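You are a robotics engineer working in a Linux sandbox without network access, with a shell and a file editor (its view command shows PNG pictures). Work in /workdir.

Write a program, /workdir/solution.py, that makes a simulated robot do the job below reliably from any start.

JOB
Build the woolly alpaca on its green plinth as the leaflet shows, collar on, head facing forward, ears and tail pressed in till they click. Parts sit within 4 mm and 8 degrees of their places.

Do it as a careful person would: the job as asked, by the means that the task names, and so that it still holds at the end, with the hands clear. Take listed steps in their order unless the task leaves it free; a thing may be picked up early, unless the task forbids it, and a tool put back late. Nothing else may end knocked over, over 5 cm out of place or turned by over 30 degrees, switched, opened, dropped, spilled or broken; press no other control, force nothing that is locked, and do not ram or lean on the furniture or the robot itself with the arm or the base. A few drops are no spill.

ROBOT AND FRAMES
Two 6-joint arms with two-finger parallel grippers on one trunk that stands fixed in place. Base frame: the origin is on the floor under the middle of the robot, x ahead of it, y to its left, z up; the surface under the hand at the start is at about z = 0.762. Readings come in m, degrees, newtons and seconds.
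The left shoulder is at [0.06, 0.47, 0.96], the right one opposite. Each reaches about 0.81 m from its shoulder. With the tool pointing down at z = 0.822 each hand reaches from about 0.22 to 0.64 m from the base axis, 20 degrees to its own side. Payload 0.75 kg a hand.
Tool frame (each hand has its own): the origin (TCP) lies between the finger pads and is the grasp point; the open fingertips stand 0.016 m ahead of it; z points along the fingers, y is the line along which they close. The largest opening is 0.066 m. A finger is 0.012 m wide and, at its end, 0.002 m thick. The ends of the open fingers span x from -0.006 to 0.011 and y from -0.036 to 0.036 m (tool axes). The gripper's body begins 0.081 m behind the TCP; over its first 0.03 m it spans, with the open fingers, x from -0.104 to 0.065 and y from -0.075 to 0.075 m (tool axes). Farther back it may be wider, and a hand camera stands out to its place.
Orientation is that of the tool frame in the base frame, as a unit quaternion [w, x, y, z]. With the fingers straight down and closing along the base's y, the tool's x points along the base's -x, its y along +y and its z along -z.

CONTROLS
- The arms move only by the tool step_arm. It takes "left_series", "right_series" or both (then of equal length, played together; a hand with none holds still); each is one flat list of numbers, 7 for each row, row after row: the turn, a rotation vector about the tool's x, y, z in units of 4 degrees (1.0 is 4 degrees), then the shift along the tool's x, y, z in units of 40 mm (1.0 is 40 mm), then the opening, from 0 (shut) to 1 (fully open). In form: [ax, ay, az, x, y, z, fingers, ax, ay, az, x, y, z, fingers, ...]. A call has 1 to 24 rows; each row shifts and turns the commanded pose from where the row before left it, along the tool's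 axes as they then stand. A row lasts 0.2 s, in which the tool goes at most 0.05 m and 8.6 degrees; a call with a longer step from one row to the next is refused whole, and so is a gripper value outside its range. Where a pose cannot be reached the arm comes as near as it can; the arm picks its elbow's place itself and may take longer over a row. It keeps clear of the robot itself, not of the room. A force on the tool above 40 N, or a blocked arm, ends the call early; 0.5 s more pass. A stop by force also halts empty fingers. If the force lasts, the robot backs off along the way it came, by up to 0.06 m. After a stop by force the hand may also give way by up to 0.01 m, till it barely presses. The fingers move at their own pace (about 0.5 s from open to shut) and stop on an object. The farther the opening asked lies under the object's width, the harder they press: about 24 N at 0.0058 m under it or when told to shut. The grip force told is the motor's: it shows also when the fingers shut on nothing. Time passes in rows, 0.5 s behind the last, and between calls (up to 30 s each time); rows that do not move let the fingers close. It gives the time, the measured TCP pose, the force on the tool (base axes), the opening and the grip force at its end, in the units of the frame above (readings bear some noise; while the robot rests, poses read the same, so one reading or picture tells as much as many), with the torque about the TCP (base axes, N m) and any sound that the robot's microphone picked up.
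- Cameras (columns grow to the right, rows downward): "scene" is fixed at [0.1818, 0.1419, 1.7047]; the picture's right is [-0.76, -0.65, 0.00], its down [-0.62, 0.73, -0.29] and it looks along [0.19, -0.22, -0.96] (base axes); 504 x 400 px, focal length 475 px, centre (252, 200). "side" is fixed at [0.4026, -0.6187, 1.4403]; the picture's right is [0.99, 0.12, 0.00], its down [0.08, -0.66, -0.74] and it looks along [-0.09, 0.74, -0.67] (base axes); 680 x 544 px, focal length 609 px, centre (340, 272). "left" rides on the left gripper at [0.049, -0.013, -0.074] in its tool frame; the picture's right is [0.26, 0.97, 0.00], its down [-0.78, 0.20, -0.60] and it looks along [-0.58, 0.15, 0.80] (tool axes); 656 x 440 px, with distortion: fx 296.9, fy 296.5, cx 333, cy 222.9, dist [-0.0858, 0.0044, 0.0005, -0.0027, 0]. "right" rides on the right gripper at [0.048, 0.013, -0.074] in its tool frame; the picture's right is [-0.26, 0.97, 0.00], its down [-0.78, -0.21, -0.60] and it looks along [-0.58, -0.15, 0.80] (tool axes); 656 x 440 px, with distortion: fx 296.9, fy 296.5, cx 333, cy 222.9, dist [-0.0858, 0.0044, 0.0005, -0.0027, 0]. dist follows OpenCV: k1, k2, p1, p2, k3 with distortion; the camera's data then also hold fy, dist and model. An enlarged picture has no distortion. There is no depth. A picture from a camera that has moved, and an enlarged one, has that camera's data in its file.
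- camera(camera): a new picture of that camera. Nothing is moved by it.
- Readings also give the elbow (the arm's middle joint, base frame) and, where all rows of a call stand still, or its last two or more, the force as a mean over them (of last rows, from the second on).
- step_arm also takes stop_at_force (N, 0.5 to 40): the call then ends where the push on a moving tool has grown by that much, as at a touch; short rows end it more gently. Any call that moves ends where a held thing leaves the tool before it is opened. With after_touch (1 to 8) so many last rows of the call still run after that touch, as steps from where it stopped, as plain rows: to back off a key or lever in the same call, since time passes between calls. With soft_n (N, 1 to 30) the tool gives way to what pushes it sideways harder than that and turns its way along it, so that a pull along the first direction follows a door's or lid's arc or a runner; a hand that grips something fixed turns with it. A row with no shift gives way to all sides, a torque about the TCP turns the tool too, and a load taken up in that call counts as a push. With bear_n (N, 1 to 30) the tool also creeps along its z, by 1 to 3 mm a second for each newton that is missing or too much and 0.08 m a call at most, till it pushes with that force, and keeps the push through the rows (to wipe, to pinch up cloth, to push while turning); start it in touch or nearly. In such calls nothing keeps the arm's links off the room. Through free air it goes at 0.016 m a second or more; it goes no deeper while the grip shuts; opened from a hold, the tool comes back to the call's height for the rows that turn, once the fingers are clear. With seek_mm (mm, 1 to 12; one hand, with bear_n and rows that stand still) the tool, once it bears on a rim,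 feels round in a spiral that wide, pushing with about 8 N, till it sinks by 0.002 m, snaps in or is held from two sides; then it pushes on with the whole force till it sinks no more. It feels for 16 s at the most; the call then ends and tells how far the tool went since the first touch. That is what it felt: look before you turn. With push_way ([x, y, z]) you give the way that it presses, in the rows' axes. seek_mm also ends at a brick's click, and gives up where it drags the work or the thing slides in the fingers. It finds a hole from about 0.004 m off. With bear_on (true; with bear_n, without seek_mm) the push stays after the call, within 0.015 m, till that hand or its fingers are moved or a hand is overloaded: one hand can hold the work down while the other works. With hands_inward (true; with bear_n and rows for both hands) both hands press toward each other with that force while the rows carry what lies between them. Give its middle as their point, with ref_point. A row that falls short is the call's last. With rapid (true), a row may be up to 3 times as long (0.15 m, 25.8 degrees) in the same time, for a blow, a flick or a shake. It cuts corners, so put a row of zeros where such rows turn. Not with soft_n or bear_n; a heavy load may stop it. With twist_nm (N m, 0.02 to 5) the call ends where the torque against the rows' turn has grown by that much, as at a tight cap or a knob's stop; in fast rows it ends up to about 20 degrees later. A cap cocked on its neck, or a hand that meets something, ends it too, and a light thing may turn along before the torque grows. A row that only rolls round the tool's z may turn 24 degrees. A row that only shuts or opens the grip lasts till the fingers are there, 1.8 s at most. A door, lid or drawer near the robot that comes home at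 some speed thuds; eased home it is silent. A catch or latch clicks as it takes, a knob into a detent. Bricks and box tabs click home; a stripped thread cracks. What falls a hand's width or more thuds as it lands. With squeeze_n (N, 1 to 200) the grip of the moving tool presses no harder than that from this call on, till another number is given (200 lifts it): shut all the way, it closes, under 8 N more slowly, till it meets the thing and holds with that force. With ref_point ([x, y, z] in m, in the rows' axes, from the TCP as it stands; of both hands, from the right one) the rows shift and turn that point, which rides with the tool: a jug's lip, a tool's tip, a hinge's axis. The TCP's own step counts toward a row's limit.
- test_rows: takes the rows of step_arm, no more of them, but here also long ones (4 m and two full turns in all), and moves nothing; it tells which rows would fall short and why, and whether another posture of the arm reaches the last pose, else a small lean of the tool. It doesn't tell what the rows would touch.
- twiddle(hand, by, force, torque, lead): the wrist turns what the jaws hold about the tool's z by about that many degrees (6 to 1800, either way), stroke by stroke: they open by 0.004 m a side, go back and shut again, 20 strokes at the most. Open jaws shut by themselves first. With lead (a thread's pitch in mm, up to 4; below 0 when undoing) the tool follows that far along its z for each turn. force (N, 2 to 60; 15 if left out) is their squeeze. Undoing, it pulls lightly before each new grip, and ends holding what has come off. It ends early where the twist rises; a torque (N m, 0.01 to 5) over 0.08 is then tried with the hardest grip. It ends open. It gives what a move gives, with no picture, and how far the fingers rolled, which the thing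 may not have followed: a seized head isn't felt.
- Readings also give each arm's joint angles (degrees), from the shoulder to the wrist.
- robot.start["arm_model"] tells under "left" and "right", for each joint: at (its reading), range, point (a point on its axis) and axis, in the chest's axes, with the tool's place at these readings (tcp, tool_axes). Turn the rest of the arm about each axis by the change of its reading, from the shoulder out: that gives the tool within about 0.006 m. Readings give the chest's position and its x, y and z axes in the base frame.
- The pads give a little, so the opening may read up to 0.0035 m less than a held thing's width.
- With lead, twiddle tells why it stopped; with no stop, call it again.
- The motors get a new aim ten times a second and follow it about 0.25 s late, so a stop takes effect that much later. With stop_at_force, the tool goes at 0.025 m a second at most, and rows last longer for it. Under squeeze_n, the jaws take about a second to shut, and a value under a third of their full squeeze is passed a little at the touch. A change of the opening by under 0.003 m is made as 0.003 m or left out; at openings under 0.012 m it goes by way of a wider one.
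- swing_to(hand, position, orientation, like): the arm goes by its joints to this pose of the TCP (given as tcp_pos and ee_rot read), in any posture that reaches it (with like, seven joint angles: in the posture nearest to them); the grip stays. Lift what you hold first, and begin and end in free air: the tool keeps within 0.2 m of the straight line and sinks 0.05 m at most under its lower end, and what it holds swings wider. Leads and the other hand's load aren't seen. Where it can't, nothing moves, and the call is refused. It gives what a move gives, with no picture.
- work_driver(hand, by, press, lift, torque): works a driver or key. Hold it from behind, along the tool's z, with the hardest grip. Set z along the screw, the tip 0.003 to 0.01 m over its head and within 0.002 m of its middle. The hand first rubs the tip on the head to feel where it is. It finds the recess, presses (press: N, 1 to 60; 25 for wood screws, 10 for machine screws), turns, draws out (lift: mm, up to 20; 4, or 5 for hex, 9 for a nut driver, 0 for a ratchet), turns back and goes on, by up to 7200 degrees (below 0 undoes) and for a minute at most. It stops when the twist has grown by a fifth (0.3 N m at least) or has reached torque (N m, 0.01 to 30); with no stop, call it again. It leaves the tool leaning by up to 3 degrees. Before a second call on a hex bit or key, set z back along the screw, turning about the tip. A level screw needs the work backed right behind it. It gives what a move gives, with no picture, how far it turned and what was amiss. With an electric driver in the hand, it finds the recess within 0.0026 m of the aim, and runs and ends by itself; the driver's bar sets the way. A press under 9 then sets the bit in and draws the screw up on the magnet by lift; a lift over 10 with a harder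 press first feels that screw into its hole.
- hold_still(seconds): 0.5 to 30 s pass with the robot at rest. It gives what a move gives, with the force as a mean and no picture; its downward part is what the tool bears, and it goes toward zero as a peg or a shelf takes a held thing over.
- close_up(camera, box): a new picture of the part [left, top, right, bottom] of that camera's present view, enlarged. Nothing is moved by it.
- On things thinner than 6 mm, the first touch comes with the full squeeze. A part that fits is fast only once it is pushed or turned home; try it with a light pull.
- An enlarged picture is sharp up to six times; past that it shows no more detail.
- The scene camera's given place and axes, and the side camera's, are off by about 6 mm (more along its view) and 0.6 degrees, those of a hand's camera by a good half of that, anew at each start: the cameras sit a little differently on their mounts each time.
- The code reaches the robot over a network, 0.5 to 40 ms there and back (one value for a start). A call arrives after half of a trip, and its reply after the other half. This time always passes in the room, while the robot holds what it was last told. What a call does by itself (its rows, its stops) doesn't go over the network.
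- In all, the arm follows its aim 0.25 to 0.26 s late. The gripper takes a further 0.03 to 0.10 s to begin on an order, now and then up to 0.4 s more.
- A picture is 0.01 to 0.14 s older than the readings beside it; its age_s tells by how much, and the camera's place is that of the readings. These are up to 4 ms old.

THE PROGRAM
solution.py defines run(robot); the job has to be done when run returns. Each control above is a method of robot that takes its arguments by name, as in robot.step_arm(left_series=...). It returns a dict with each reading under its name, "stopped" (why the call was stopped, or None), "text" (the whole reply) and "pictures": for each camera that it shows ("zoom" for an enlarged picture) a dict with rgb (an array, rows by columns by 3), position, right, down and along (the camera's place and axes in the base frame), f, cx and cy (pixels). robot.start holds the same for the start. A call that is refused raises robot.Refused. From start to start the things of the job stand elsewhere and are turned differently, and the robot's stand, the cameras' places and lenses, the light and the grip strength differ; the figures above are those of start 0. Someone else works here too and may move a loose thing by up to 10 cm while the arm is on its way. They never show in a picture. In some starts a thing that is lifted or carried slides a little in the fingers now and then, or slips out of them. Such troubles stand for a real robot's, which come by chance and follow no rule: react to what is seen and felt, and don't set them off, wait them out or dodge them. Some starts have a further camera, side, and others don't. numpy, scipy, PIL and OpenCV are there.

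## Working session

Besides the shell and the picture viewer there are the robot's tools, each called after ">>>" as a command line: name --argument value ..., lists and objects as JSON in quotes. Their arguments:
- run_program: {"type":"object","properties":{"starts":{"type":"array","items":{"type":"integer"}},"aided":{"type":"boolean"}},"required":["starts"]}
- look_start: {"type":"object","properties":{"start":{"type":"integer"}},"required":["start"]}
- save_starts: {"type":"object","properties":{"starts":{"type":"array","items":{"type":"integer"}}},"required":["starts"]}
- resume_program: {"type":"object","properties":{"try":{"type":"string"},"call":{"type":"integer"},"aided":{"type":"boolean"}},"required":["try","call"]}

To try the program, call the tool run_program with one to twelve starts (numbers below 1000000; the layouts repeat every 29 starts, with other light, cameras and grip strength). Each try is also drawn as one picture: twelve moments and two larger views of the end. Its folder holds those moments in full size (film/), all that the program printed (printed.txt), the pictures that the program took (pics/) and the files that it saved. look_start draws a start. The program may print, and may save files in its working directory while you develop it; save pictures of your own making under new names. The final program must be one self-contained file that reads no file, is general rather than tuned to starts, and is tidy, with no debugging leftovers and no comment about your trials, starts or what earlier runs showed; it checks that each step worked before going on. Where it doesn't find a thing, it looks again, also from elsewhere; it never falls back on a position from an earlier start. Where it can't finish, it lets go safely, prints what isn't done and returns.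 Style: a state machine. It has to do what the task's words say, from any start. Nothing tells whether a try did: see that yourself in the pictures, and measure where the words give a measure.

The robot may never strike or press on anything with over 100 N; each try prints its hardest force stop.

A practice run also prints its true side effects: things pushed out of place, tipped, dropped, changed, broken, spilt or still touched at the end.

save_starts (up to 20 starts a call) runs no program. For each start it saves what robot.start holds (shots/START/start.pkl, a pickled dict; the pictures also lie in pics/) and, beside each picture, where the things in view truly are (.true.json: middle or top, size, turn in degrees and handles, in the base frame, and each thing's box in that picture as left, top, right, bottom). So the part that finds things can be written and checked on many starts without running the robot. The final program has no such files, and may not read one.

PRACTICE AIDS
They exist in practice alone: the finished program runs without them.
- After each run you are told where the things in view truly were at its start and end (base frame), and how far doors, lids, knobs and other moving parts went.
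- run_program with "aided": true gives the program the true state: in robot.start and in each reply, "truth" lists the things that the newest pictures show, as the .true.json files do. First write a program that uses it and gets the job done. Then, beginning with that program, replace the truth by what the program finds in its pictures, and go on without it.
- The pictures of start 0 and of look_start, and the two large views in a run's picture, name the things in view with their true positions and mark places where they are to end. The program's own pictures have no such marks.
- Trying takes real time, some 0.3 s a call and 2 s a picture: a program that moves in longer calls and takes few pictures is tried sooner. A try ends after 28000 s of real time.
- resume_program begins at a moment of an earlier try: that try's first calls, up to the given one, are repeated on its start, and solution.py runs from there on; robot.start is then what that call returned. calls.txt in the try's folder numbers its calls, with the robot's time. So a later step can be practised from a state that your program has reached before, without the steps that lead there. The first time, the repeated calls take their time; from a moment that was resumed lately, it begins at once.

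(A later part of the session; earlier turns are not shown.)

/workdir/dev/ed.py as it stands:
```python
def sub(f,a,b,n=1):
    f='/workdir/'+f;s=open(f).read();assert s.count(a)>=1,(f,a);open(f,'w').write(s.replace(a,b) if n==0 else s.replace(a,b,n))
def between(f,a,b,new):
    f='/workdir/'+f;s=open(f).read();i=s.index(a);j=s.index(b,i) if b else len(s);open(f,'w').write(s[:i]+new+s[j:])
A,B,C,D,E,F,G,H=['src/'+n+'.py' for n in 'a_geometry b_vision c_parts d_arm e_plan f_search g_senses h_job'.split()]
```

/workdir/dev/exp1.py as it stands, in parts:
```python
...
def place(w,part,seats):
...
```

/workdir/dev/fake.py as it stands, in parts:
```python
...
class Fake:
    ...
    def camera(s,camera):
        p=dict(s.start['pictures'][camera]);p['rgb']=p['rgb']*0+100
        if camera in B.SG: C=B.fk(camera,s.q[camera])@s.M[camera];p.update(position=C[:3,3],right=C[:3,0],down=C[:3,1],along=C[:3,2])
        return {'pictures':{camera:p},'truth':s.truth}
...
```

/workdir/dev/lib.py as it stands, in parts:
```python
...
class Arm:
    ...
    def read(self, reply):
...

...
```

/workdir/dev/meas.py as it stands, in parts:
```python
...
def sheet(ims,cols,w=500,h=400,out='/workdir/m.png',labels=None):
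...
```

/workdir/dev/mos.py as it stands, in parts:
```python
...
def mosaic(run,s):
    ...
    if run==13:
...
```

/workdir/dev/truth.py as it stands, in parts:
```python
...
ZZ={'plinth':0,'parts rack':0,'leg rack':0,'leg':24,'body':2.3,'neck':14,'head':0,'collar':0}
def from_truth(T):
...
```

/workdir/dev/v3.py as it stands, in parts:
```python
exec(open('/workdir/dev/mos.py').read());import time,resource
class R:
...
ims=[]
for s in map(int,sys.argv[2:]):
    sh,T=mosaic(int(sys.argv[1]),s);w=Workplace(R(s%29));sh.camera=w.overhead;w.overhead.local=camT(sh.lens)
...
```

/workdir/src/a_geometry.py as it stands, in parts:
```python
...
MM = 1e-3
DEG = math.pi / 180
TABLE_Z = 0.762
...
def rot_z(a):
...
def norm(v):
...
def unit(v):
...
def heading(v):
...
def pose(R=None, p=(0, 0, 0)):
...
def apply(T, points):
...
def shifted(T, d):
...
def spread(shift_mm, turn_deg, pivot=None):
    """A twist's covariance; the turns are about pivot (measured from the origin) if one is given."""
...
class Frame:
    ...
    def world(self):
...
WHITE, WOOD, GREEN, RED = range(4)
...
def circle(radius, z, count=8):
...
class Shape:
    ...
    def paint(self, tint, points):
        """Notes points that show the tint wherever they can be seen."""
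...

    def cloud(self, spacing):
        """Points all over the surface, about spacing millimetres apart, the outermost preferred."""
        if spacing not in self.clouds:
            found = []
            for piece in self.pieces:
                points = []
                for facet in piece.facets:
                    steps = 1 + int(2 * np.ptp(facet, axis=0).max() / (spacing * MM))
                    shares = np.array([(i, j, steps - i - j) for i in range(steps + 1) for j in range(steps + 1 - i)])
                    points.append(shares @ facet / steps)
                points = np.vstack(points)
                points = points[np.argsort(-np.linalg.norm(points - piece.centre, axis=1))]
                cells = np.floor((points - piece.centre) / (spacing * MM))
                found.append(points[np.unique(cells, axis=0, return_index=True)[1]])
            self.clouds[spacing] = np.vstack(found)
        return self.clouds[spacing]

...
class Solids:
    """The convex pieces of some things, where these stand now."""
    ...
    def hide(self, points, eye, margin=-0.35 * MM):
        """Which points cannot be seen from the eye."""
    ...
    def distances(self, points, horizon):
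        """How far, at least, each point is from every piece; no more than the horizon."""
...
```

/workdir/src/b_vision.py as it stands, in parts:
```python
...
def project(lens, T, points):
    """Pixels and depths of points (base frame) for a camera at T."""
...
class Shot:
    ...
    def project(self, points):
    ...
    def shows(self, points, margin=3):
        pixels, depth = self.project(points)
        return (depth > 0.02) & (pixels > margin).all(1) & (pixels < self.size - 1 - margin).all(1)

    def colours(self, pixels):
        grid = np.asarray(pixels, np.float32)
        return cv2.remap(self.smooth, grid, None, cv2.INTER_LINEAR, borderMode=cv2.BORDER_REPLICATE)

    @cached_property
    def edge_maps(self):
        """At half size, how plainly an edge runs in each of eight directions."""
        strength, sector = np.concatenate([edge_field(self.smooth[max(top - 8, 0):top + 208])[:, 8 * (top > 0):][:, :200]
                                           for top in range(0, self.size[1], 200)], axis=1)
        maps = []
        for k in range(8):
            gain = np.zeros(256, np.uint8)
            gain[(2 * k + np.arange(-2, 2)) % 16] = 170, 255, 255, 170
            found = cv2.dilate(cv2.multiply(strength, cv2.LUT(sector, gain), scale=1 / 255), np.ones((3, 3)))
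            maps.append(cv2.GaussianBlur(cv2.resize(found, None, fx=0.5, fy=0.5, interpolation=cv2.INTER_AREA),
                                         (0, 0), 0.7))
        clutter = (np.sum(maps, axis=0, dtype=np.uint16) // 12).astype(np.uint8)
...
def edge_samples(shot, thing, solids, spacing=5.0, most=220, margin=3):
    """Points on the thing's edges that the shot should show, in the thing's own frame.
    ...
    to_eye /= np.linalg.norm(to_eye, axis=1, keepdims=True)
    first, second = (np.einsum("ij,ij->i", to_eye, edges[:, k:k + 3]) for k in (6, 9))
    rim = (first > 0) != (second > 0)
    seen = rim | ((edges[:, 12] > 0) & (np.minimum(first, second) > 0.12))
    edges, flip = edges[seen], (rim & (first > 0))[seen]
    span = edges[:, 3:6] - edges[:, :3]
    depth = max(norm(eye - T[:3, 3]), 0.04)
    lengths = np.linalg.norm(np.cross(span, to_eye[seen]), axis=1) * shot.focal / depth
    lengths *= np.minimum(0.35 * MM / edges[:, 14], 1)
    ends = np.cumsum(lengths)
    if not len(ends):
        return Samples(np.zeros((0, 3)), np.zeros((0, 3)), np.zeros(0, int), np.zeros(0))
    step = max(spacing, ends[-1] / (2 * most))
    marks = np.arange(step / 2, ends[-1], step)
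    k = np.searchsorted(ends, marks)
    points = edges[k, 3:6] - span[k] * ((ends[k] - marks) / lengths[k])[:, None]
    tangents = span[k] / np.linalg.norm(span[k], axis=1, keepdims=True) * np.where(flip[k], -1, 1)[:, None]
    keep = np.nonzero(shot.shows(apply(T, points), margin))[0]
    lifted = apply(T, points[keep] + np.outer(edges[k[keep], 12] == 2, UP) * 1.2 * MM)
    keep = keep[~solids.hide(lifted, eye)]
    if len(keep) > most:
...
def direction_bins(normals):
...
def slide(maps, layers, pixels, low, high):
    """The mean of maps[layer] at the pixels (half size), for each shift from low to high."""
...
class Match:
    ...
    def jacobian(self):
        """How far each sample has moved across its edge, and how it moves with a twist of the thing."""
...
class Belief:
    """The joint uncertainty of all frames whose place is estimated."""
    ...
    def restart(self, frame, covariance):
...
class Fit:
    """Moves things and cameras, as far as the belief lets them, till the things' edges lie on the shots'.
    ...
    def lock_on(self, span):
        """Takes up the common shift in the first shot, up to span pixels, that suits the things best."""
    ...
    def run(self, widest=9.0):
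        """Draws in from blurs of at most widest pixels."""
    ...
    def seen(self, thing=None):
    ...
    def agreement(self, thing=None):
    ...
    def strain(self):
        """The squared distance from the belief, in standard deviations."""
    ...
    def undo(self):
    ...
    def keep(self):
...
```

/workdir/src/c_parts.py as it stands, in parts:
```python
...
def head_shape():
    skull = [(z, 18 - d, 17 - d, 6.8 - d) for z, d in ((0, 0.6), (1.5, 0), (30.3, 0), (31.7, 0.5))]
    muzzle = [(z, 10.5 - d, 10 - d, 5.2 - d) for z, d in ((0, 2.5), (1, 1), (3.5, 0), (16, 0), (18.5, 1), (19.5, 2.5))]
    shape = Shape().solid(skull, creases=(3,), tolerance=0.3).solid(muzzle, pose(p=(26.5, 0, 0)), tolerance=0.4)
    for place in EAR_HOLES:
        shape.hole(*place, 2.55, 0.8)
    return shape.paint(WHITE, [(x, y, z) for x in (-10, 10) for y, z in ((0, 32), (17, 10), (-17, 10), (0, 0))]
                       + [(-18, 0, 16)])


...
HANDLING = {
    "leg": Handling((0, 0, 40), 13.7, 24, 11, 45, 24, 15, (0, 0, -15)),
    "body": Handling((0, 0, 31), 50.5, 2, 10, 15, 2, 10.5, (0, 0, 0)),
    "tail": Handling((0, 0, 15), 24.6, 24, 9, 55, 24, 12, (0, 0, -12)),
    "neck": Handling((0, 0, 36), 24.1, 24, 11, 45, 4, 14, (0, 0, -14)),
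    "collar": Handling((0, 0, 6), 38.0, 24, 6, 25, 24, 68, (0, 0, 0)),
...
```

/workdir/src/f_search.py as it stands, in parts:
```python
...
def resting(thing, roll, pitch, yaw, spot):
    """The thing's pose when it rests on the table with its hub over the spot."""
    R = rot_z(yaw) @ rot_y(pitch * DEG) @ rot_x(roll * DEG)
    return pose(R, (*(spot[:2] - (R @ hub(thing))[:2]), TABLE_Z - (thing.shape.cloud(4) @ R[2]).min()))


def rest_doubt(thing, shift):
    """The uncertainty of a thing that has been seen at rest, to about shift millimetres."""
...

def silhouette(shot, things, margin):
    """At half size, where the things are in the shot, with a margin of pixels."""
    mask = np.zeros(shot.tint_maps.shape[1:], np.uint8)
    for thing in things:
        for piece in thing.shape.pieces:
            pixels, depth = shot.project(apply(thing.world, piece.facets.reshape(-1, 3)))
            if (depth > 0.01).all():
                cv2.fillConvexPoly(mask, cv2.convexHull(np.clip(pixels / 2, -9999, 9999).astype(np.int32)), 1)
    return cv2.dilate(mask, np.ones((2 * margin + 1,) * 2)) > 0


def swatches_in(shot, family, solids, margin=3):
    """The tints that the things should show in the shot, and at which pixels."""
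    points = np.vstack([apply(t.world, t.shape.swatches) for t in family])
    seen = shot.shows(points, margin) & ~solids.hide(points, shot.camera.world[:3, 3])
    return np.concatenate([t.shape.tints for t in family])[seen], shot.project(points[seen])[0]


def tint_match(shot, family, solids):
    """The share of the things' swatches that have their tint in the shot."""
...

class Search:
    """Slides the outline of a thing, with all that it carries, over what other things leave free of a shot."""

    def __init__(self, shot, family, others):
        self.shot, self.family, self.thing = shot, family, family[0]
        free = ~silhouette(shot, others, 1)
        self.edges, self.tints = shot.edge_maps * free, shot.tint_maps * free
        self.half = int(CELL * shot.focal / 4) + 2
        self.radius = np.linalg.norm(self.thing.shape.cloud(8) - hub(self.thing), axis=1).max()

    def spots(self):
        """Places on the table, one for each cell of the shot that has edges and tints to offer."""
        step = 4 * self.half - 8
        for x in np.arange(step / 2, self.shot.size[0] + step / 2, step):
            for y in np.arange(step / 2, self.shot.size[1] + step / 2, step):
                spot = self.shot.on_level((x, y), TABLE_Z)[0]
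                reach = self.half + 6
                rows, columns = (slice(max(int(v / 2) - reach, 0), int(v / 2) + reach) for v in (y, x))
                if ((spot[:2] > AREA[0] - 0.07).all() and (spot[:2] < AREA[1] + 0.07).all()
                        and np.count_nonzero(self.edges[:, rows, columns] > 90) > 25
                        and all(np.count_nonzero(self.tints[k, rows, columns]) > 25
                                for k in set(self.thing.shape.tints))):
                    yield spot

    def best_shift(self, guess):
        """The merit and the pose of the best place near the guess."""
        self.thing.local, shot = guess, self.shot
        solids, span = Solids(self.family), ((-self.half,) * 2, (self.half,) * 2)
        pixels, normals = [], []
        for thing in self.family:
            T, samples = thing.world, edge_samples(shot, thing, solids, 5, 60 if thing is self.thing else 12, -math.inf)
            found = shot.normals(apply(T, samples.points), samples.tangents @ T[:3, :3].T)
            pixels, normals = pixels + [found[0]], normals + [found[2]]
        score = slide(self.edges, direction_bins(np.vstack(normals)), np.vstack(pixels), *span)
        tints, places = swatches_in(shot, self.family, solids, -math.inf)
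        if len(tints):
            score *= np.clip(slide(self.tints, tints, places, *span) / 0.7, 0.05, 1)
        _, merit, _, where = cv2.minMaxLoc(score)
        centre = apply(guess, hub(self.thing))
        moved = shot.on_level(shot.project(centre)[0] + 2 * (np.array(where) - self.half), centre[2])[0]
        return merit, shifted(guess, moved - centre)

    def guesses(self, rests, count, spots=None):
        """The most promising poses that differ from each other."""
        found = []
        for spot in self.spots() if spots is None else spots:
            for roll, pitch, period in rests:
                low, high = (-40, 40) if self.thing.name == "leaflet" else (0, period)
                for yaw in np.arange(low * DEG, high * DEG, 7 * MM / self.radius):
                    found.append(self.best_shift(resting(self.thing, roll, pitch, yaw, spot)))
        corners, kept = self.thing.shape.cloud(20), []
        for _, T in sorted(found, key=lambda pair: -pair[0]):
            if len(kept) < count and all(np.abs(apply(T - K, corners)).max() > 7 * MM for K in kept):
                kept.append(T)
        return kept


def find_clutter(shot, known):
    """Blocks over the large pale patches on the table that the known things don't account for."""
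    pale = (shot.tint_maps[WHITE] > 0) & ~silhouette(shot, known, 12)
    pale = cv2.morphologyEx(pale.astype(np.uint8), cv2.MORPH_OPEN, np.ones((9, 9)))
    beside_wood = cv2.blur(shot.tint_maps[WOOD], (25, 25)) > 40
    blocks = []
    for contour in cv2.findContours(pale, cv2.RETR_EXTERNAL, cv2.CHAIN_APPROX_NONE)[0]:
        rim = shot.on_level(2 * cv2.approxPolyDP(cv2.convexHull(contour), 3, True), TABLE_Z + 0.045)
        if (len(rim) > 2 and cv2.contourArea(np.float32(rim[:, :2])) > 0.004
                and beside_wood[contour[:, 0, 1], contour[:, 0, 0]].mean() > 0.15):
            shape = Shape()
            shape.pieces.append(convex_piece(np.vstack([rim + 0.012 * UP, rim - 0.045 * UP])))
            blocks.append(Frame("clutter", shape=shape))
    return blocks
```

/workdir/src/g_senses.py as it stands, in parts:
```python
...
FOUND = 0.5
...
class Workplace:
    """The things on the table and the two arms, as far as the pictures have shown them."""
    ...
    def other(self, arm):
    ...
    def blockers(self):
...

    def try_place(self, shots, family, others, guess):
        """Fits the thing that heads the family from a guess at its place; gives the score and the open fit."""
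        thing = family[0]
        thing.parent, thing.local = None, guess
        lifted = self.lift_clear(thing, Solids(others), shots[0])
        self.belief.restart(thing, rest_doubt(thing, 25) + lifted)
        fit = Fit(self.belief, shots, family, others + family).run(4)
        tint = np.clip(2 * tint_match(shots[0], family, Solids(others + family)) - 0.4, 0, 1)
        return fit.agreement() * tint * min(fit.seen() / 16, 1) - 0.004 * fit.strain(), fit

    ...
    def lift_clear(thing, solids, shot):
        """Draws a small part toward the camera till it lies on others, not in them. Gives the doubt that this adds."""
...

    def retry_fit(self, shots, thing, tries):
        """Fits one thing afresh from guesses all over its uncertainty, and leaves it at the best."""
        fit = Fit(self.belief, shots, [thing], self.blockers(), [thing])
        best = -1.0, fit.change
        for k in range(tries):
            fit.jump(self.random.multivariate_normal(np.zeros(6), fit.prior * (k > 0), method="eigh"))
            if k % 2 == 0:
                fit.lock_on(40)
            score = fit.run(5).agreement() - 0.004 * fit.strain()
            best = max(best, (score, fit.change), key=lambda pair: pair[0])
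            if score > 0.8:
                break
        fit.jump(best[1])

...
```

View /workdir/m.png

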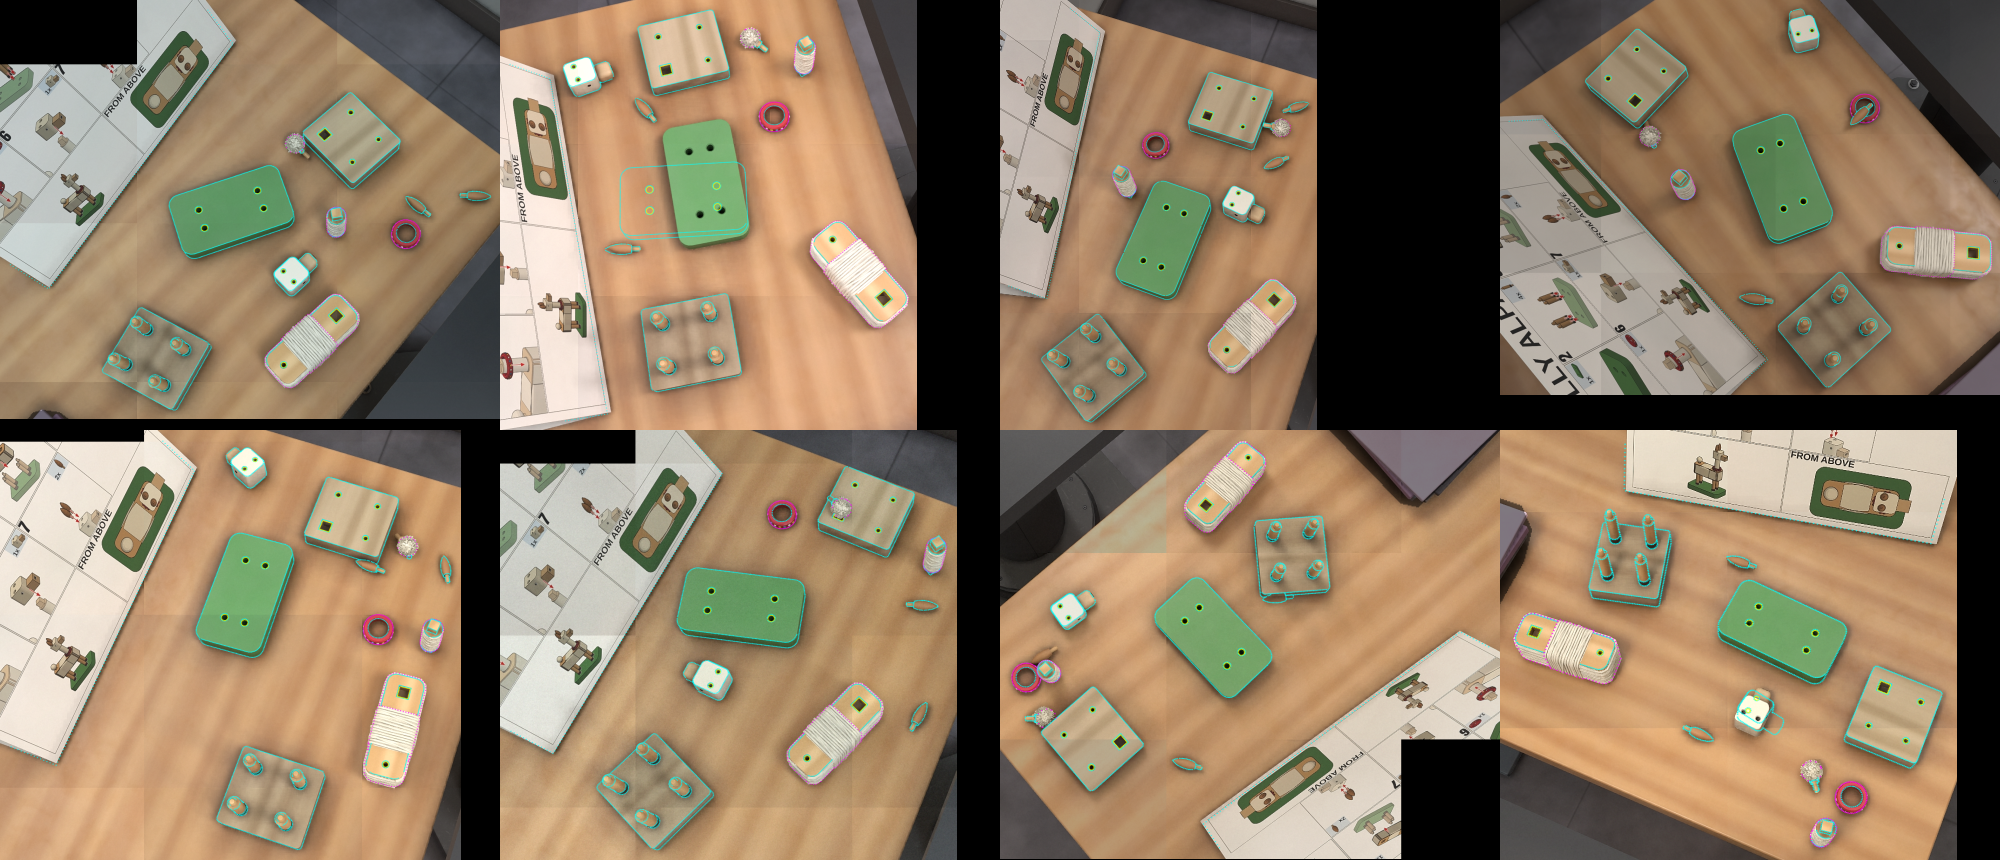

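```bash
cd /workdir; python3 - <<'E'
exec(open('/workdir/dev/ed.py').read())
sub(F,'''                reach = self.half + 6
''','''                reach = self.half + int(0.3 * self.radius * self.shot.focal / norm(spot - self.shot.camera.world[:3, 3]))
''')
sub(F,'''            for roll, pitch, period in rests:
''','''            for k, (roll, pitch, period) in enumerate(rests):
''')
between(F,"                    found.append(self.best","def find_clutter",'''                    merit, T = self.best_shift(resting(self.thing, roll, pitch, yaw, spot))
                    found.append((merit * (0.9 if k else 1), T, k > 0))
        corners, kept = self.thing.shape.cloud(20), []
        for _, T, unusual in sorted(found, key=lambda option: -option[0]):
            if len(kept) < count and all(np.abs(apply(T - K, corners)).max() > 7 * MM for K, _ in kept):
                kept.append((T, unusual))
        return kept


''')
sub(F,'"""The most promising poses that differ from each other."""','"""The most promising poses that differ from each other, and whether each is an unusual rest."""')
sub(F,"slide(self.tints, tints, places, *span) / 0.7","slide(self.tints, tints, places, *span) / 0.6")
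between(G,"    def try_place(","    def retry_fit",'''    def try_place(self, shots, family, others, guess, unusual):
        """Fits the thing that heads the family from a guess at its place; gives the score and the open fit."""
        thing, solids = family[0], Solids(others)
        thing.parent, thing.local = None, guess
        doubt = rest_doubt(thing, 25)
        if thing.name in SMALL:
            rise = lift_clear(thing, solids, shots[0].camera.world[:3, 3])
            doubt, unusual = doubt + 0.2 * np.outer(rise, rise), unusual and not rise.any()
        self.belief.restart(thing, doubt)
        fit = Fit(self.belief, shots, family, others + family).run(4)
        tint = np.clip(2.5 * tint_match(shots[0], family, Solids(others + family)) - 0.3, 0, 1)
        hidden = solids.hide(apply(thing.world, thing.shape.cloud(8)), shots[0].camera.world[:3, 3]).mean()
        score = fit.agreement() * tint * min(fit.seen() / 16, 1)
        return score - 0.004 * fit.strain() - 0.1 * unusual - 0.3 * max(hidden - 0.1, 0), fit

    def locate(self, shots, thing, rests, spots=None):
        """Searches the first shot for the thing at rest. If it is there, it is taken up with its place."""
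        family, best = self.family(thing), (0.0, None)
        others = [t for t in self.blockers() if t not in family and t not in self.lost]
        thing.parent = None
        guesses = Search(shots[0], family, others).guesses(rests, 12, spots)
        if thing.name in SMALL:
            guesses += Search(shots[0], family, [t for t in others if t.name not in FLAT]).guesses(rests, 12, spots)
        for guess in guesses:
            score, fit = self.try_place(shots, family, others, *guess)
            fit.undo()
            best = max(best, (score, guess), key=lambda pair: pair[0])
        if best[0] > FOUND:
            self.try_place(shots, family, others, *best[1])[1].keep()
            self.lost -= set(family)
        return best[0]

''')
sub(F,"def silhouette(",'''def lift_clear(thing, solids, eye):
    """Draws a small part toward the eye till it lies on the others, not in them; gives that twist."""
    centre, least = apply(thing.world, hub(thing)), 0.35 * HANDLING[thing.name].width * MM
    rises = np.outer(np.arange(0, 0.04, 0.002), unit(eye - centre))
    rise = rises[np.argmax(solids.distances(centre + rises, least) >= least)]
    thing.local = shifted(thing.local, rise)
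    return np.concatenate([rise, np.zeros(3)])


def silhouette(''')
sub(C,'''    return shape.paint(WHITE, [(x, y, z) for x in (-10, 10) for y, z in ((0, 32), (17, 10), (-17, 10), (0, 0))]
                       + [(-18, 0, 16)])''','''    return shape.paint(WHITE, circle(6, 32, 2) + circle(12, 32, 2) + circle(12, 0, 4) + circle(18, 22, 4)[1:])''')
sub('dev/v3.py',"for s in map(","""_t=Workplace.try_place
def tp(self,shots,family,others,guess,un):
    r=_t(self,shots,family,others,guess,un);t=family[0]
    if t.name==os.getenv('T'): print('   %.2f ag %.2f n %d tint %.2f'%(r[0],r[1].agreement(),r[1].seen(),tint_match(shots[0],family,Solids(others+family))),(apply(t.world,hub(t))/MM).round(),round(math.acos(min(t.world[2,2],1))/DEG),round(heading(t.world[:3,2])/DEG))
    return r
Workplace.try_place=tp
for s in map(""")
E
(T=ear python3 dev/v3.py 13 22 | sort -r | uniq | head -20 > /tmp/a) & T=tail python3 dev/v3.py 13 0 | sort -r | uniq| head -12; wait; cat /tmp/a; python3 dev/v3.py 13 2 7 9 > /tmp/b & python3 dev/v3.py 13 14 17 24; wait; cat /tmp/b
```

```text
0 leafle 0.95  | plinth 0.90 [-10   3   0] | leg ra 0.72  | parts  0.87  | body 0.84 [-3 10  0] | head 0.91 [-3 10  0] | clutter [array([0.36, 0.4 , 0.79]), array([ 0.75, -0.36,  0.79])] | collar 0.84 [-4 10  0] | neck 0.78 [-3  8  0] | tail 0.73 [-17   8  -1] | ear 0.63 [-3 10 -3] | ear 0.61 [-105  -27  -14] 191
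   0.73 ag 0.73 n 18 tint 0.92 [ 481. -136.  774.] 61 105
   0.64 ag 0.64 n 27 tint 1.00 [ 482. -137.  774.] 63 -2
   0.53 ag 0.53 n 20 tint 0.82 [ 484. -136.  774.] 74 40
   0.52 ag 0.71 n 14 tint 0.92 [ 478. -132.  788.] 23 -159
   0.52 ag 0.62 n 19 tint 0.83 [ 477. -132.  788.] 18 37
   0.49 ag 0.49 n 27 tint 0.83 [ 483. -138.  774.] 64 -25
   0.44 ag 0.55 n 31 tint 0.91 [ 481. -135.  774.] 103 -9
   0.42 ag 0.75 n 11 tint 0.92 [ 476. -133.  788.] 21 89
   0.39 ag 0.71 n 11 tint 0.92 [ 477. -132.  788.] 20 152
   0.39 ag 0.61 n 13 tint 0.83 [ 477. -134.  788.] 22 75
   0.36 ag 0.53 n 14 tint 1.00 [ 477. -132.  788.] 17 -142
22 leafle 0.94  | plinth 0.80 [ 5 13  0] | leg ra 0.84  | parts  0.84  | body 0.91 [-5  5  0] | head 0.91 [-6  5  0] | clutter [array([0.4 , 0.5 , 0.79]), array([0.19, 0.52, 0.79])] | collar 0.80 [-6  5  1] | neck 0.91 [-5  4  0] | tail 0.59 [-2  1 -1] | ear 0.62 [-6  5  1] | ear 0.59 [-4  6  1] 191
   0.62 ag 0.64 n 32 tint 1.00 [573. -86. 767.] 81 -145
   0.61 ag 0.62 n 31 tint 1.00 [ 343. -137.  767.] 95 -102
   0.59 ag 0.59 n 31 tint 1.00 [ 343. -137.  767.] 95 -102
   0.57 ag 0.69 n 33 tint 1.00 [572. -87. 770.] 113 -146
   0.55 ag 0.55 n 31 tint 1.00 [ 343. -137.  767.] 90 70
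   0.54 ag 0.55 n 31 tint 1.00 [ 342. -138.  767.] 87 73
   0.52 ag 0.53 n 24 tint 1.00 [490. 144. 775.] 91 -126
   0.51 ag 0.52 n 25 tint 1.00 [489. 143. 776.] 92 -128
   0.48 ag 0.49 n 32 tint 1.00 [576. -84. 767.] 88 33
   0.48 ag 0.49 n 31 tint 1.00 [ 342. -132.  767.] 88 74
   0.48 ag 0.48 n 31 tint 1.00 [ 526. -147.  767.] 91 -80
   0.47 ag 0.48 n 31 tint 1.00 [ 342. -132.  767.] 88 75
   0.47 ag 0.47 n 31 tint 0.83 [ 344. -131.  767.] 94 83
   0.46 ag 0.56 n 30 tint 1.00 [ 343. -138.  771.] 71 -102
   0.46 ag 0.46 n 31 tint 0.83 [ 345. -131.  767.] 94 83
   0.44 ag 0.55 n 33 tint 1.00 [ 342. -136.  770.] 95 -93
   0.44 ag 0.45 n 24 tint 1.00 [494. 150. 779.] 83 52
   0.43 ag 0.53 n 30 tint 1.00 [576. -85. 771.] 70 -155
   0.41 ag 0.52 n 33 tint 1.00 [ 343. -134.  770.] 105 -93
14 leafle 0.94  | plinth 0.90 [  3 -10   0] | leg ra 0.83  | parts  0.79  | body 0.88 [  5 -11   0] | head 0.92 [  4 -12   0] | clutter [array([0.39, 0.46, 0.79])] | collar 0.83 [  4 -12   0] | neck 0.85 [  5 -11   0] | tail 0.62 [ 17 -26 -15] | ear 0.77 [ 2 -8  1] | ear 0.63 [  5 -10   1] 170
17 leafle 0.96  | plinth 0.90 [14 -9  0] | leg ra 0.84  | parts  0.77  | body 0.85 [14 -6  0] | head 0.89 [14 -5  0] | clutter [array([0.37, 0.36, 0.79])] | collar 0.82 [16 -6  1] | neck 0.77 [15 -6  0] | tail 0.65 [19 -3  4] | ear 0.73 [15 -7  1] | ear 0.67 [16 -7 -3] 221
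24 leafle 0.93  | plinth 0.91 [6 3 0] | leg ra 0.82  | parts  0.88  | body 0.91 [7 7 0] | head 0.94 [10  8  0] | clutter [array([0.39, 0.53, 0.79])] | collar 0.91 [11  9  1] | neck 0.86 [11  9  0] | tail 0.58 [ 0  1 -1] | ear 0.67 [ 6 10  1] | ear 0.60 [10  9  1] 269
2 leafle 0.96  | plinth 0.48 [-28 -10   0] | leg ra 0.82  | parts  0.78  | body 0.88 [1 3 0] | head 0.88 [5 6 0] | clutter [] | collar 0.86 [3 3 1] | neck 0.81 [4 2 0] | tail 0.80 [-4 14 -1] | ear 0.77 [4 6 1] | ear 0.73 [1 5 0] 191
7 leafle 0.95  | plinth 0.97 [9 0 0] | leg ra 0.89  | parts  0.85  | body 0.92 [ 9 -2  0] | head 0.93 [10 -2  0] | clutter [] | collar 0.87 [11 -1  1] | neck 0.83 [ 9 -2  0] | tail 0.78 [13  0  0] | ear 0.62 [11 -2 -2] | ear 0.62 [-85   5 -13] 244
9 leafle 0.96  | plinth 0.90 [-16   7   0] | leg ra 0.90  | parts  0.87  | body 0.93 [-11   5   0] | head 0.93 [-9  6  0] | clutter [array([0.35, 0.33, 0.79])] | collar 0.74 [-10   6   0] | neck 0.89 [-10   7   0] | tail 0.66 [-13  -4  -1] | ear 0.87 [-12   9   2] | ear 0.70 [-11   7   1] 264
```

```bash
cd /workdir; python3 - <<'E'
exec(open('/workdir/dev/ed.py').read())
sub(A,'''    def cloud(self, spacing):''','''    @cached_property
    def corners(self):
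        return np.unique(np.vstack([piece.facets.reshape(-1, 3) for piece in self.pieces]), axis=0)

    def cloud(self, spacing):''')
sub(F,"(thing.shape.cloud(4) @ R[2]).min()","(thing.shape.corners @ R[2]).min()")
sub(F,"self.thing.shape.cloud(8) - hub","self.thing.shape.corners - hub")
E
cat > dev/v5.py <<'E'
exec(open('/workdir/dev/mos.py').read());ims=[]
for s in (0,7,22,24):
    sh,T=mosaic(13,s);th=from_truth(T);b=Belief();C=sh.camera.local;b.restart(sh.camera,spread(8,.7));big=[t for t in th if t.name in ZZ]
    for t in big: b.restart(t,spread((.5,.5,.1),(.1,.1,.7)))
    Fit(b,[sh],big,th).lock_on(50).run(4).keep()
    for t in th:
        if t.name not in SMALL: continue
        c=apply(t.world,(0,0,.01 if t.name=='ear' else .008));best=[];tilt=math.acos(t.world[2,2])/DEG
        for k in range(36):
            R=rot_z(k*math.pi/18)@t.world[:3,:3];old=t.local;t.local=pose(R,c-R@(0,0,.01 if t.name=='ear' else .008));b.restart(t,rest_doubt(t,2))
            f=Fit(b,[sh],[t],th,[t]).run(4);best.append((f.agreement(),k,t.local,f));t.local=old
        a,_,t.local,f=max(best);m=f.matches[0];u=sh.project(apply(t.world,(0,0,.009)))[0][0].astype(int)-55
        im=cv2.resize(sh.rgb[u[1]:u[1]+110,u[0]:u[0]+110,::-1],None,fx=4,fy=4,interpolation=cv2.INTER_CUBIC)
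        mv=m.jacobian()[0];tot=(m.merits*np.exp(-.5*((m.offsets-mv[:,None])/np.hypot(1.5*m.sigma,.5)[:,None])**2)).sum(1)
        for p,n,o,v,mm in zip(m.pixels,m.normals,m.offsets,tot,mv):
            v=min(v/.3,1);cv2.circle(im,tuple((((p+n*mm-u)+.5)*4-.5).round().astype(int).tolist()),2,(0,int(255*v),int(255*(1-v))),-1)
        tm=slide(sh.edge_maps,direction_bins(m.normals),m.pixels+m.normals*mv[:,None],(0,0),(0,0))[0,0]
        cv2.putText(im,'%d ag %.2f tm %.2f tilt %.0f/%.0f z %.1f'%(s,a,tm,tilt,math.acos(t.world[2,2])/DEG,(apply(t.world,hub(t))[2]-TABLE_Z)/MM),(3,15),0,.5,(0,255,255));ims.append(im)
sheet(ims,4,440,440)
E
python3 dev/v5.py
```

```text
(no output)
```

View /workdir/m.png

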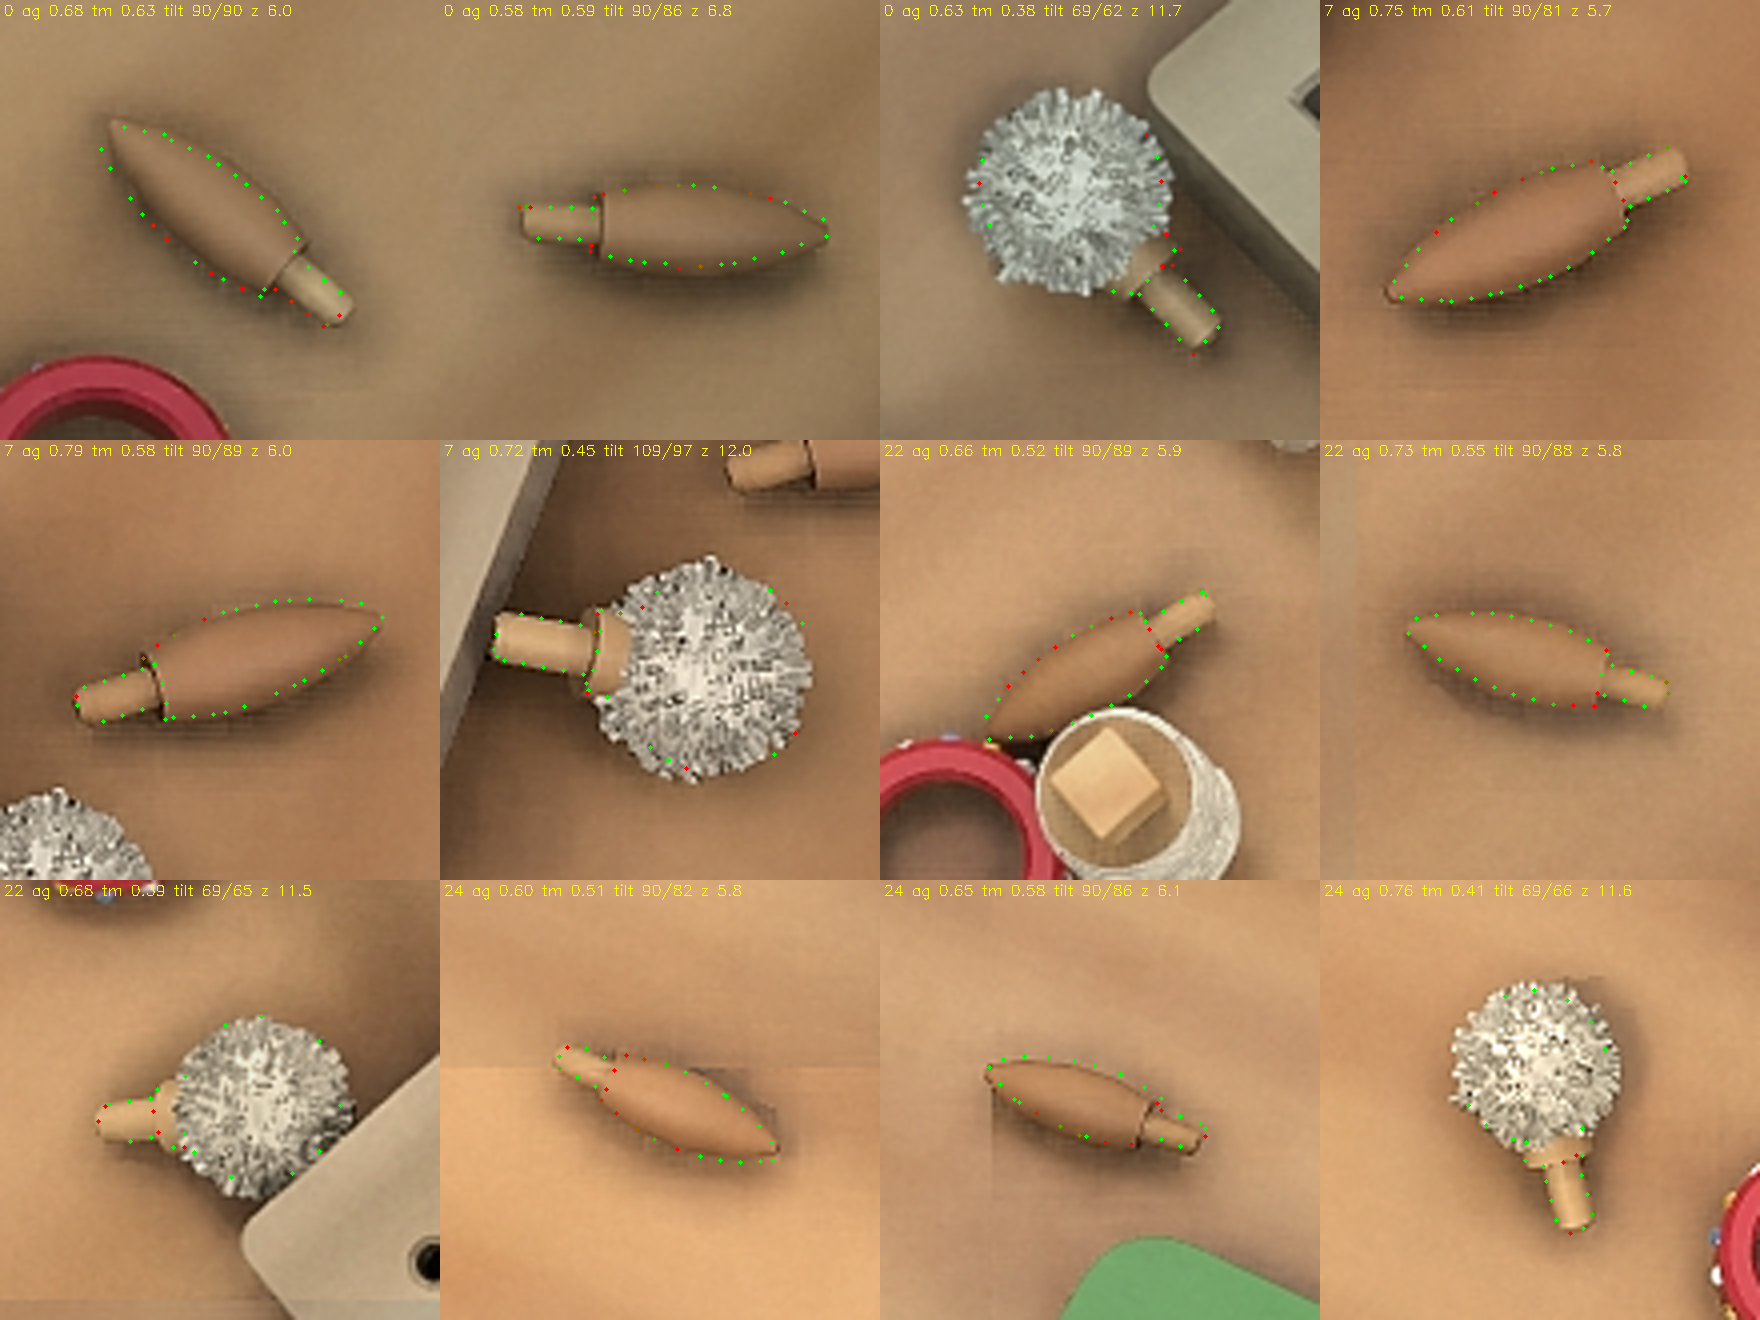

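```bash
cd /workdir; python3 - <<'E'
exec(open('/workdir/dev/ed.py').read())
sub(B,"    step = max(spacing, ends[-1] / (2 * most))","    step = np.clip(ends[-1] / 70, spacing / 2.5, max(spacing, ends[-1] / (2 * most)))\n    step = max(step, ends[-1] / (2 * most))")
sub(B,"    step = np.clip(ends[-1] / 70, spacing / 2.5, max(spacing, ends[-1] / (2 * most)))\n    step = max(step, ends[-1] / (2 * most))","    step = max(min(spacing, 1.1 * MM * shot.focal / depth), ends[-1] / (2 * most))")
sub(B,"np.minimum(0.35 * MM / edges[:, 14], 1)","np.minimum(0.45 * MM / edges[:, 14], 1)")
between(F,"class Search:","    def spots(self)",'''def outline_in(shot, thing, solids, *sampling):
    """The direction bins and the pixels of the thing's edges in the shot."""
    T, samples = thing.world, edge_samples(shot, thing, solids, *sampling)
    pixels, _, normals = shot.normals(apply(T, samples.points), samples.tangents @ T[:3, :3].T)
    return direction_bins(normals), pixels


class Search:
    """Slides the outline of a thing, with all that it carries, over what other things leave free of a shot."""

    def __init__(self, shot, family, others):
        self.shot, self.family, self.thing = shot, family, family[0]
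        flat = [t for t in others if t.name in FLAT and self.thing.name in SMALL]
        free = ~silhouette(shot, [t for t in others if t not in flat], 1)
        self.edges, self.tints = shot.edge_maps * free, shot.tint_maps * free
        for thing in flat:
            for k, (x, y) in zip(*outline_in(shot, thing, Solids(others), 3, 900, 8)):
                self.edges[[k - 1, k, k - 7], int(y / 2) - 2:int(y / 2) + 3, int(x / 2) - 2:int(x / 2) + 3] = 0
        self.half = int(CELL * shot.focal / 4) + 2
        self.radius = np.linalg.norm(self.thing.shape.corners - hub(self.thing), axis=1).max()

    def merits(self, half, solids, *sampling):
        """How well edges and tints suit the thing for each shift by up to half (at half size)."""
        span = (-half, -half), (half, half)
        outlines = [outline_in(self.shot, thing, solids, *sampling) for thing in self.family]
        merit = slide(self.edges, *(np.concatenate(v) for v in zip(*outlines)), *span)
        points = np.vstack([apply(t.world, t.shape.swatches) for t in self.family])
        seen = self.shot.shows(points, sampling[-1]) & ~solids.hide(points, self.shot.camera.world[:3, 3])
        if not seen.any():
            return merit, np.ones_like(merit)
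        tints = np.concatenate([t.shape.tints for t in self.family])[seen]
        return merit, np.clip(2.5 * slide(self.tints, tints, self.shot.project(points[seen])[0], *span) - 0.4, 0.03, 1)

''')
between(F,"        self.thing.local, shot = guess","        centre = apply(guess",'''        self.thing.local, shot = guess, self.shot
        edges, tints = self.merits(self.half, Solids(self.family), 6, 60 if len(self.family) < 2 else 30, -math.inf)
        _, merit, _, where = cv2.minMaxLoc(edges * tints)
''')
between(F,"def swatches_in","def outline_in","")
between(G,"    def try_place(","    def retry_fit",'''    def try_place(self, shots, search, others, guess, unusual):
        """Fits the searched thing from a guess at its place; gives its score, its evidence and the open fit."""
        thing, family, eye = search.thing, search.family, shots[0].camera.world[:3, 3]
        thing.local = guess
        doubt = rest_doubt(thing, 25)
        if thing.name in SMALL:
            rise = lift_clear(thing, Solids(others), eye)
            doubt, unusual = doubt + 0.2 * np.outer(rise, rise), unusual and not rise.any()
        self.belief.restart(thing, doubt)
        fit = Fit(self.belief, shots, family, others + family).run(4)
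        edges, tint = (float(v[0, 0]) for v in search.merits(0, Solids(others + family), 4, 200, 3))
        score = tint * (fit.agreement() + min(edges / 0.6, 1)) / 2 - 0.004 * fit.strain() - 0.06 * unusual
        return score, (score - 0.33) * fit.seen(), fit

    def locate(self, shots, thing, rests, spots=None):
        """Searches the first shot for the thing at rest. If it is there, it is taken up with its place."""
        family, best, thing.parent = self.family(thing), (0.0, 0.0, None), None
        others = [t for t in self.blockers() if t not in family and t not in self.lost]
        search = Search(shots[0], family, others)
        for guess in search.guesses(rests, 16, spots):
            score, evidence, fit = self.try_place(shots, search, others, *guess)
            fit.undo()
            best = max(best, (evidence, score, guess), key=lambda option: option[0])
        if best[1] > FOUND:
            self.try_place(shots, search, others, *best[2])[2].keep()
            self.lost -= set(family)
        return best[1]

''')
between('dev/v3.py',"def tp(","Workplace.try_place=tp",'''def tp(self,shots,search,others,guess,un):
    r=_t(self,shots,search,others,guess,un);t=search.thing
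    if t.name==os.getenv('T'): print('   %05.1f %.2f ag %.2f n %d'%(r[1],r[0],r[2].agreement(),r[2].seen()),(apply(t.world,hub(t))/MM).round(),round(math.acos(min(t.world[2,2],1))/DEG),round(heading(t.world[:3,2 if t.name in SMALL else 0])/DEG))
    return r
''')
E
(T=ear python3 dev/v3.py 13 22 | sort -r | uniq | head -10 > /tmp/a;T=plinth python3 dev/v3.py 13 2 | sort -r | uniq | head -6 >> /tmp/a) & T=tail python3 dev/v3.py 13 0 | sort -r | uniq| head -6; wait; cat /tmp/a; python3 dev/v3.py 13 7 9 > /tmp/b & python3 dev/v3.py 13 14 17 24; wait; cat /tmp/b
```

```text
0 leafle 0.97  | plinth 0.94 [-9  3  0] | leg ra 0.55  | parts  0.91  | body 0.93 [-11   8   0] | head 0.95 [-10   8   0] | clutter [array([0.37, 0.4 , 0.79]), array([ 0.76, -0.36,  0.79])] | collar 0.92 [-11   7   1] | neck 0.87 [-9  7  0] | tail 0.66 [-24   7  -1] | ear 0.76 [-14  10   0] | ear 0.71 [-11   9   0] 191
   024.4 0.66 ag 0.71 n 75 [ 488. -135.  774.] 61 0
   014.1 0.60 ag 0.75 n 52 [ 483. -131.  788.] 16 41
   013.7 0.50 ag 0.57 n 80 [ 487. -135.  774.] 91 -9
   012.8 0.56 ag 0.73 n 55 [ 483. -131.  788.] 16 37
   012.8 0.54 ag 0.68 n 60 [ 488. -135.  774.] 64 109
22 leafle 0.98  | plinth 0.89 [ 2 11  0] | leg ra 0.44  | parts  0.92  | body 0.95 [ 0 11  0] | head 0.96 [-2 11  0] | clutter [array([0.4 , 0.49, 0.79]), array([0.19, 0.52, 0.79])] | collar 0.94 [-3 11  0] | neck 0.96 [-1  9  0] | tail 0.59 [3 5 0] | ear 0.82 [-1  9  1] | ear 0.75 [  82 -223    0] 191
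   042.7 0.82 ag 0.75 n 88 [568. -90. 767.] 97 -146
   037.7 0.76 ag 0.79 n 87 [568. -91. 772.] 68 -145
   037.6 0.76 ag 0.66 n 88 [485. 141. 768.] 93 -127
   037.4 0.75 ag 0.66 n 88 [484. 141. 768.] 93 -127
   035.4 0.72 ag 0.72 n 92 [567. -91. 770.] 113 -147
   028.8 0.66 ag 0.57 n 88 [ 338. -135.  768.] 88 73
   028.6 0.64 ag 0.62 n 92 [485. 141. 770.] 110 -130
   028.4 0.66 ag 0.50 n 85 [570. -91. 768.] 83 -154
   028.4 0.64 ag 0.49 n 92 [505. 169. 768.] 88 54
2 leafle 0.98  | plinth 0.55 [ 1 21  0] | leg ra 0.39  | parts  0.85  | body 0.94 [-5 10  0] | head 0.94 [-1 13  0] | clutter [] | collar 0.93 [-2  9  1] | neck 0.88 [0 7 0] | tail 0.75 [-9 19 -1] | ear 0.84 [ 0 10  0] | ear 0.84 [-3  9  0] 191
   049.4 0.55 ag 0.48 n 220 [427. -44. 762.] 0 86
   012.2 0.39 ag 0.26 n 220 [419. -43. 762.] 0 82
   009.1 0.37 ag 0.26 n 220 [428. -38. 762.] 0 90
   008.7 0.37 ag 0.26 n 220 [424. -38. 762.] 0 78
   -31.4 0.19 ag 0.14 n 220 [456.  -5. 762.] 0 1
14 leafle 0.98  | plinth 0.92 [  3 -10   0] | leg ra 0.48  | parts  0.89  | body 0.94 [  0 -10   0] | head 0.96 [ -1 -12   0] | clutter [array([0.4 , 0.46, 0.79])] | collar 0.93 [  0 -12   0] | neck 0.94 [  1 -13   0] | tail 0.61 [ 11 -21  -1] | ear 0.74 [  0 -13   0] | ear 0.71 [ -2 -10  -2] 169
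17 leafle 0.99  | plinth 0.94 [14 -9  0] | leg ra 0.50  | parts  0.88  | body 0.92 [14 -7  0] | head 0.95 [14 -6  0] | clutter [array([0.37, 0.36, 0.79])] | collar 0.93 [16 -6  1] | neck 0.84 [16 -8  0] | tail 0.48 [20 -2  1] | ear 0.87 [14 -8  0] | ear 0.80 [17 -8  0] 220
24 leafle 0.98  | plinth 0.94 [6 5 0] | leg ra 0.50  | parts  0.93  | body 0.95 [10  4  0] | head 0.97 [13  6  0] | clutter [array([0.38, 0.53, 0.79])] | collar 0.94 [13  8  0] | neck 0.92 [13  7  0] | tail 0.70 [ 2 -1 -1] | ear 0.82 [8 6 0] | ear 0.76 [12  6  0] 268
7 leafle 0.97  | plinth 0.98 [8 0 0] | leg ra 0.52  | parts  0.91  | body 0.95 [ 9 -3  0] | head 0.97 [ 9 -2  0] | clutter [] | collar 0.94 [ 9 -3  1] | neck 0.91 [ 9 -3  0] | tail 0.71 [11 -1 -1] | ear 0.85 [ 9 -3  0] | ear 0.76 [10 -3 -4] 169
9 leafle 0.99  | plinth 0.95 [-17   7   0] | leg ra 0.93  | parts  0.91  | body 0.96 [-13   4   0] | head 0.96 [-11   4   0] | clutter [array([0.35, 0.33, 0.79])] | collar 0.87 [-12   5   0] | neck 0.95 [-11   7   0] | tail 0.60 [-14  -5  -1] | ear 0.92 [-14   8   2] | ear 0.74 [-13   6  -4] 251
```

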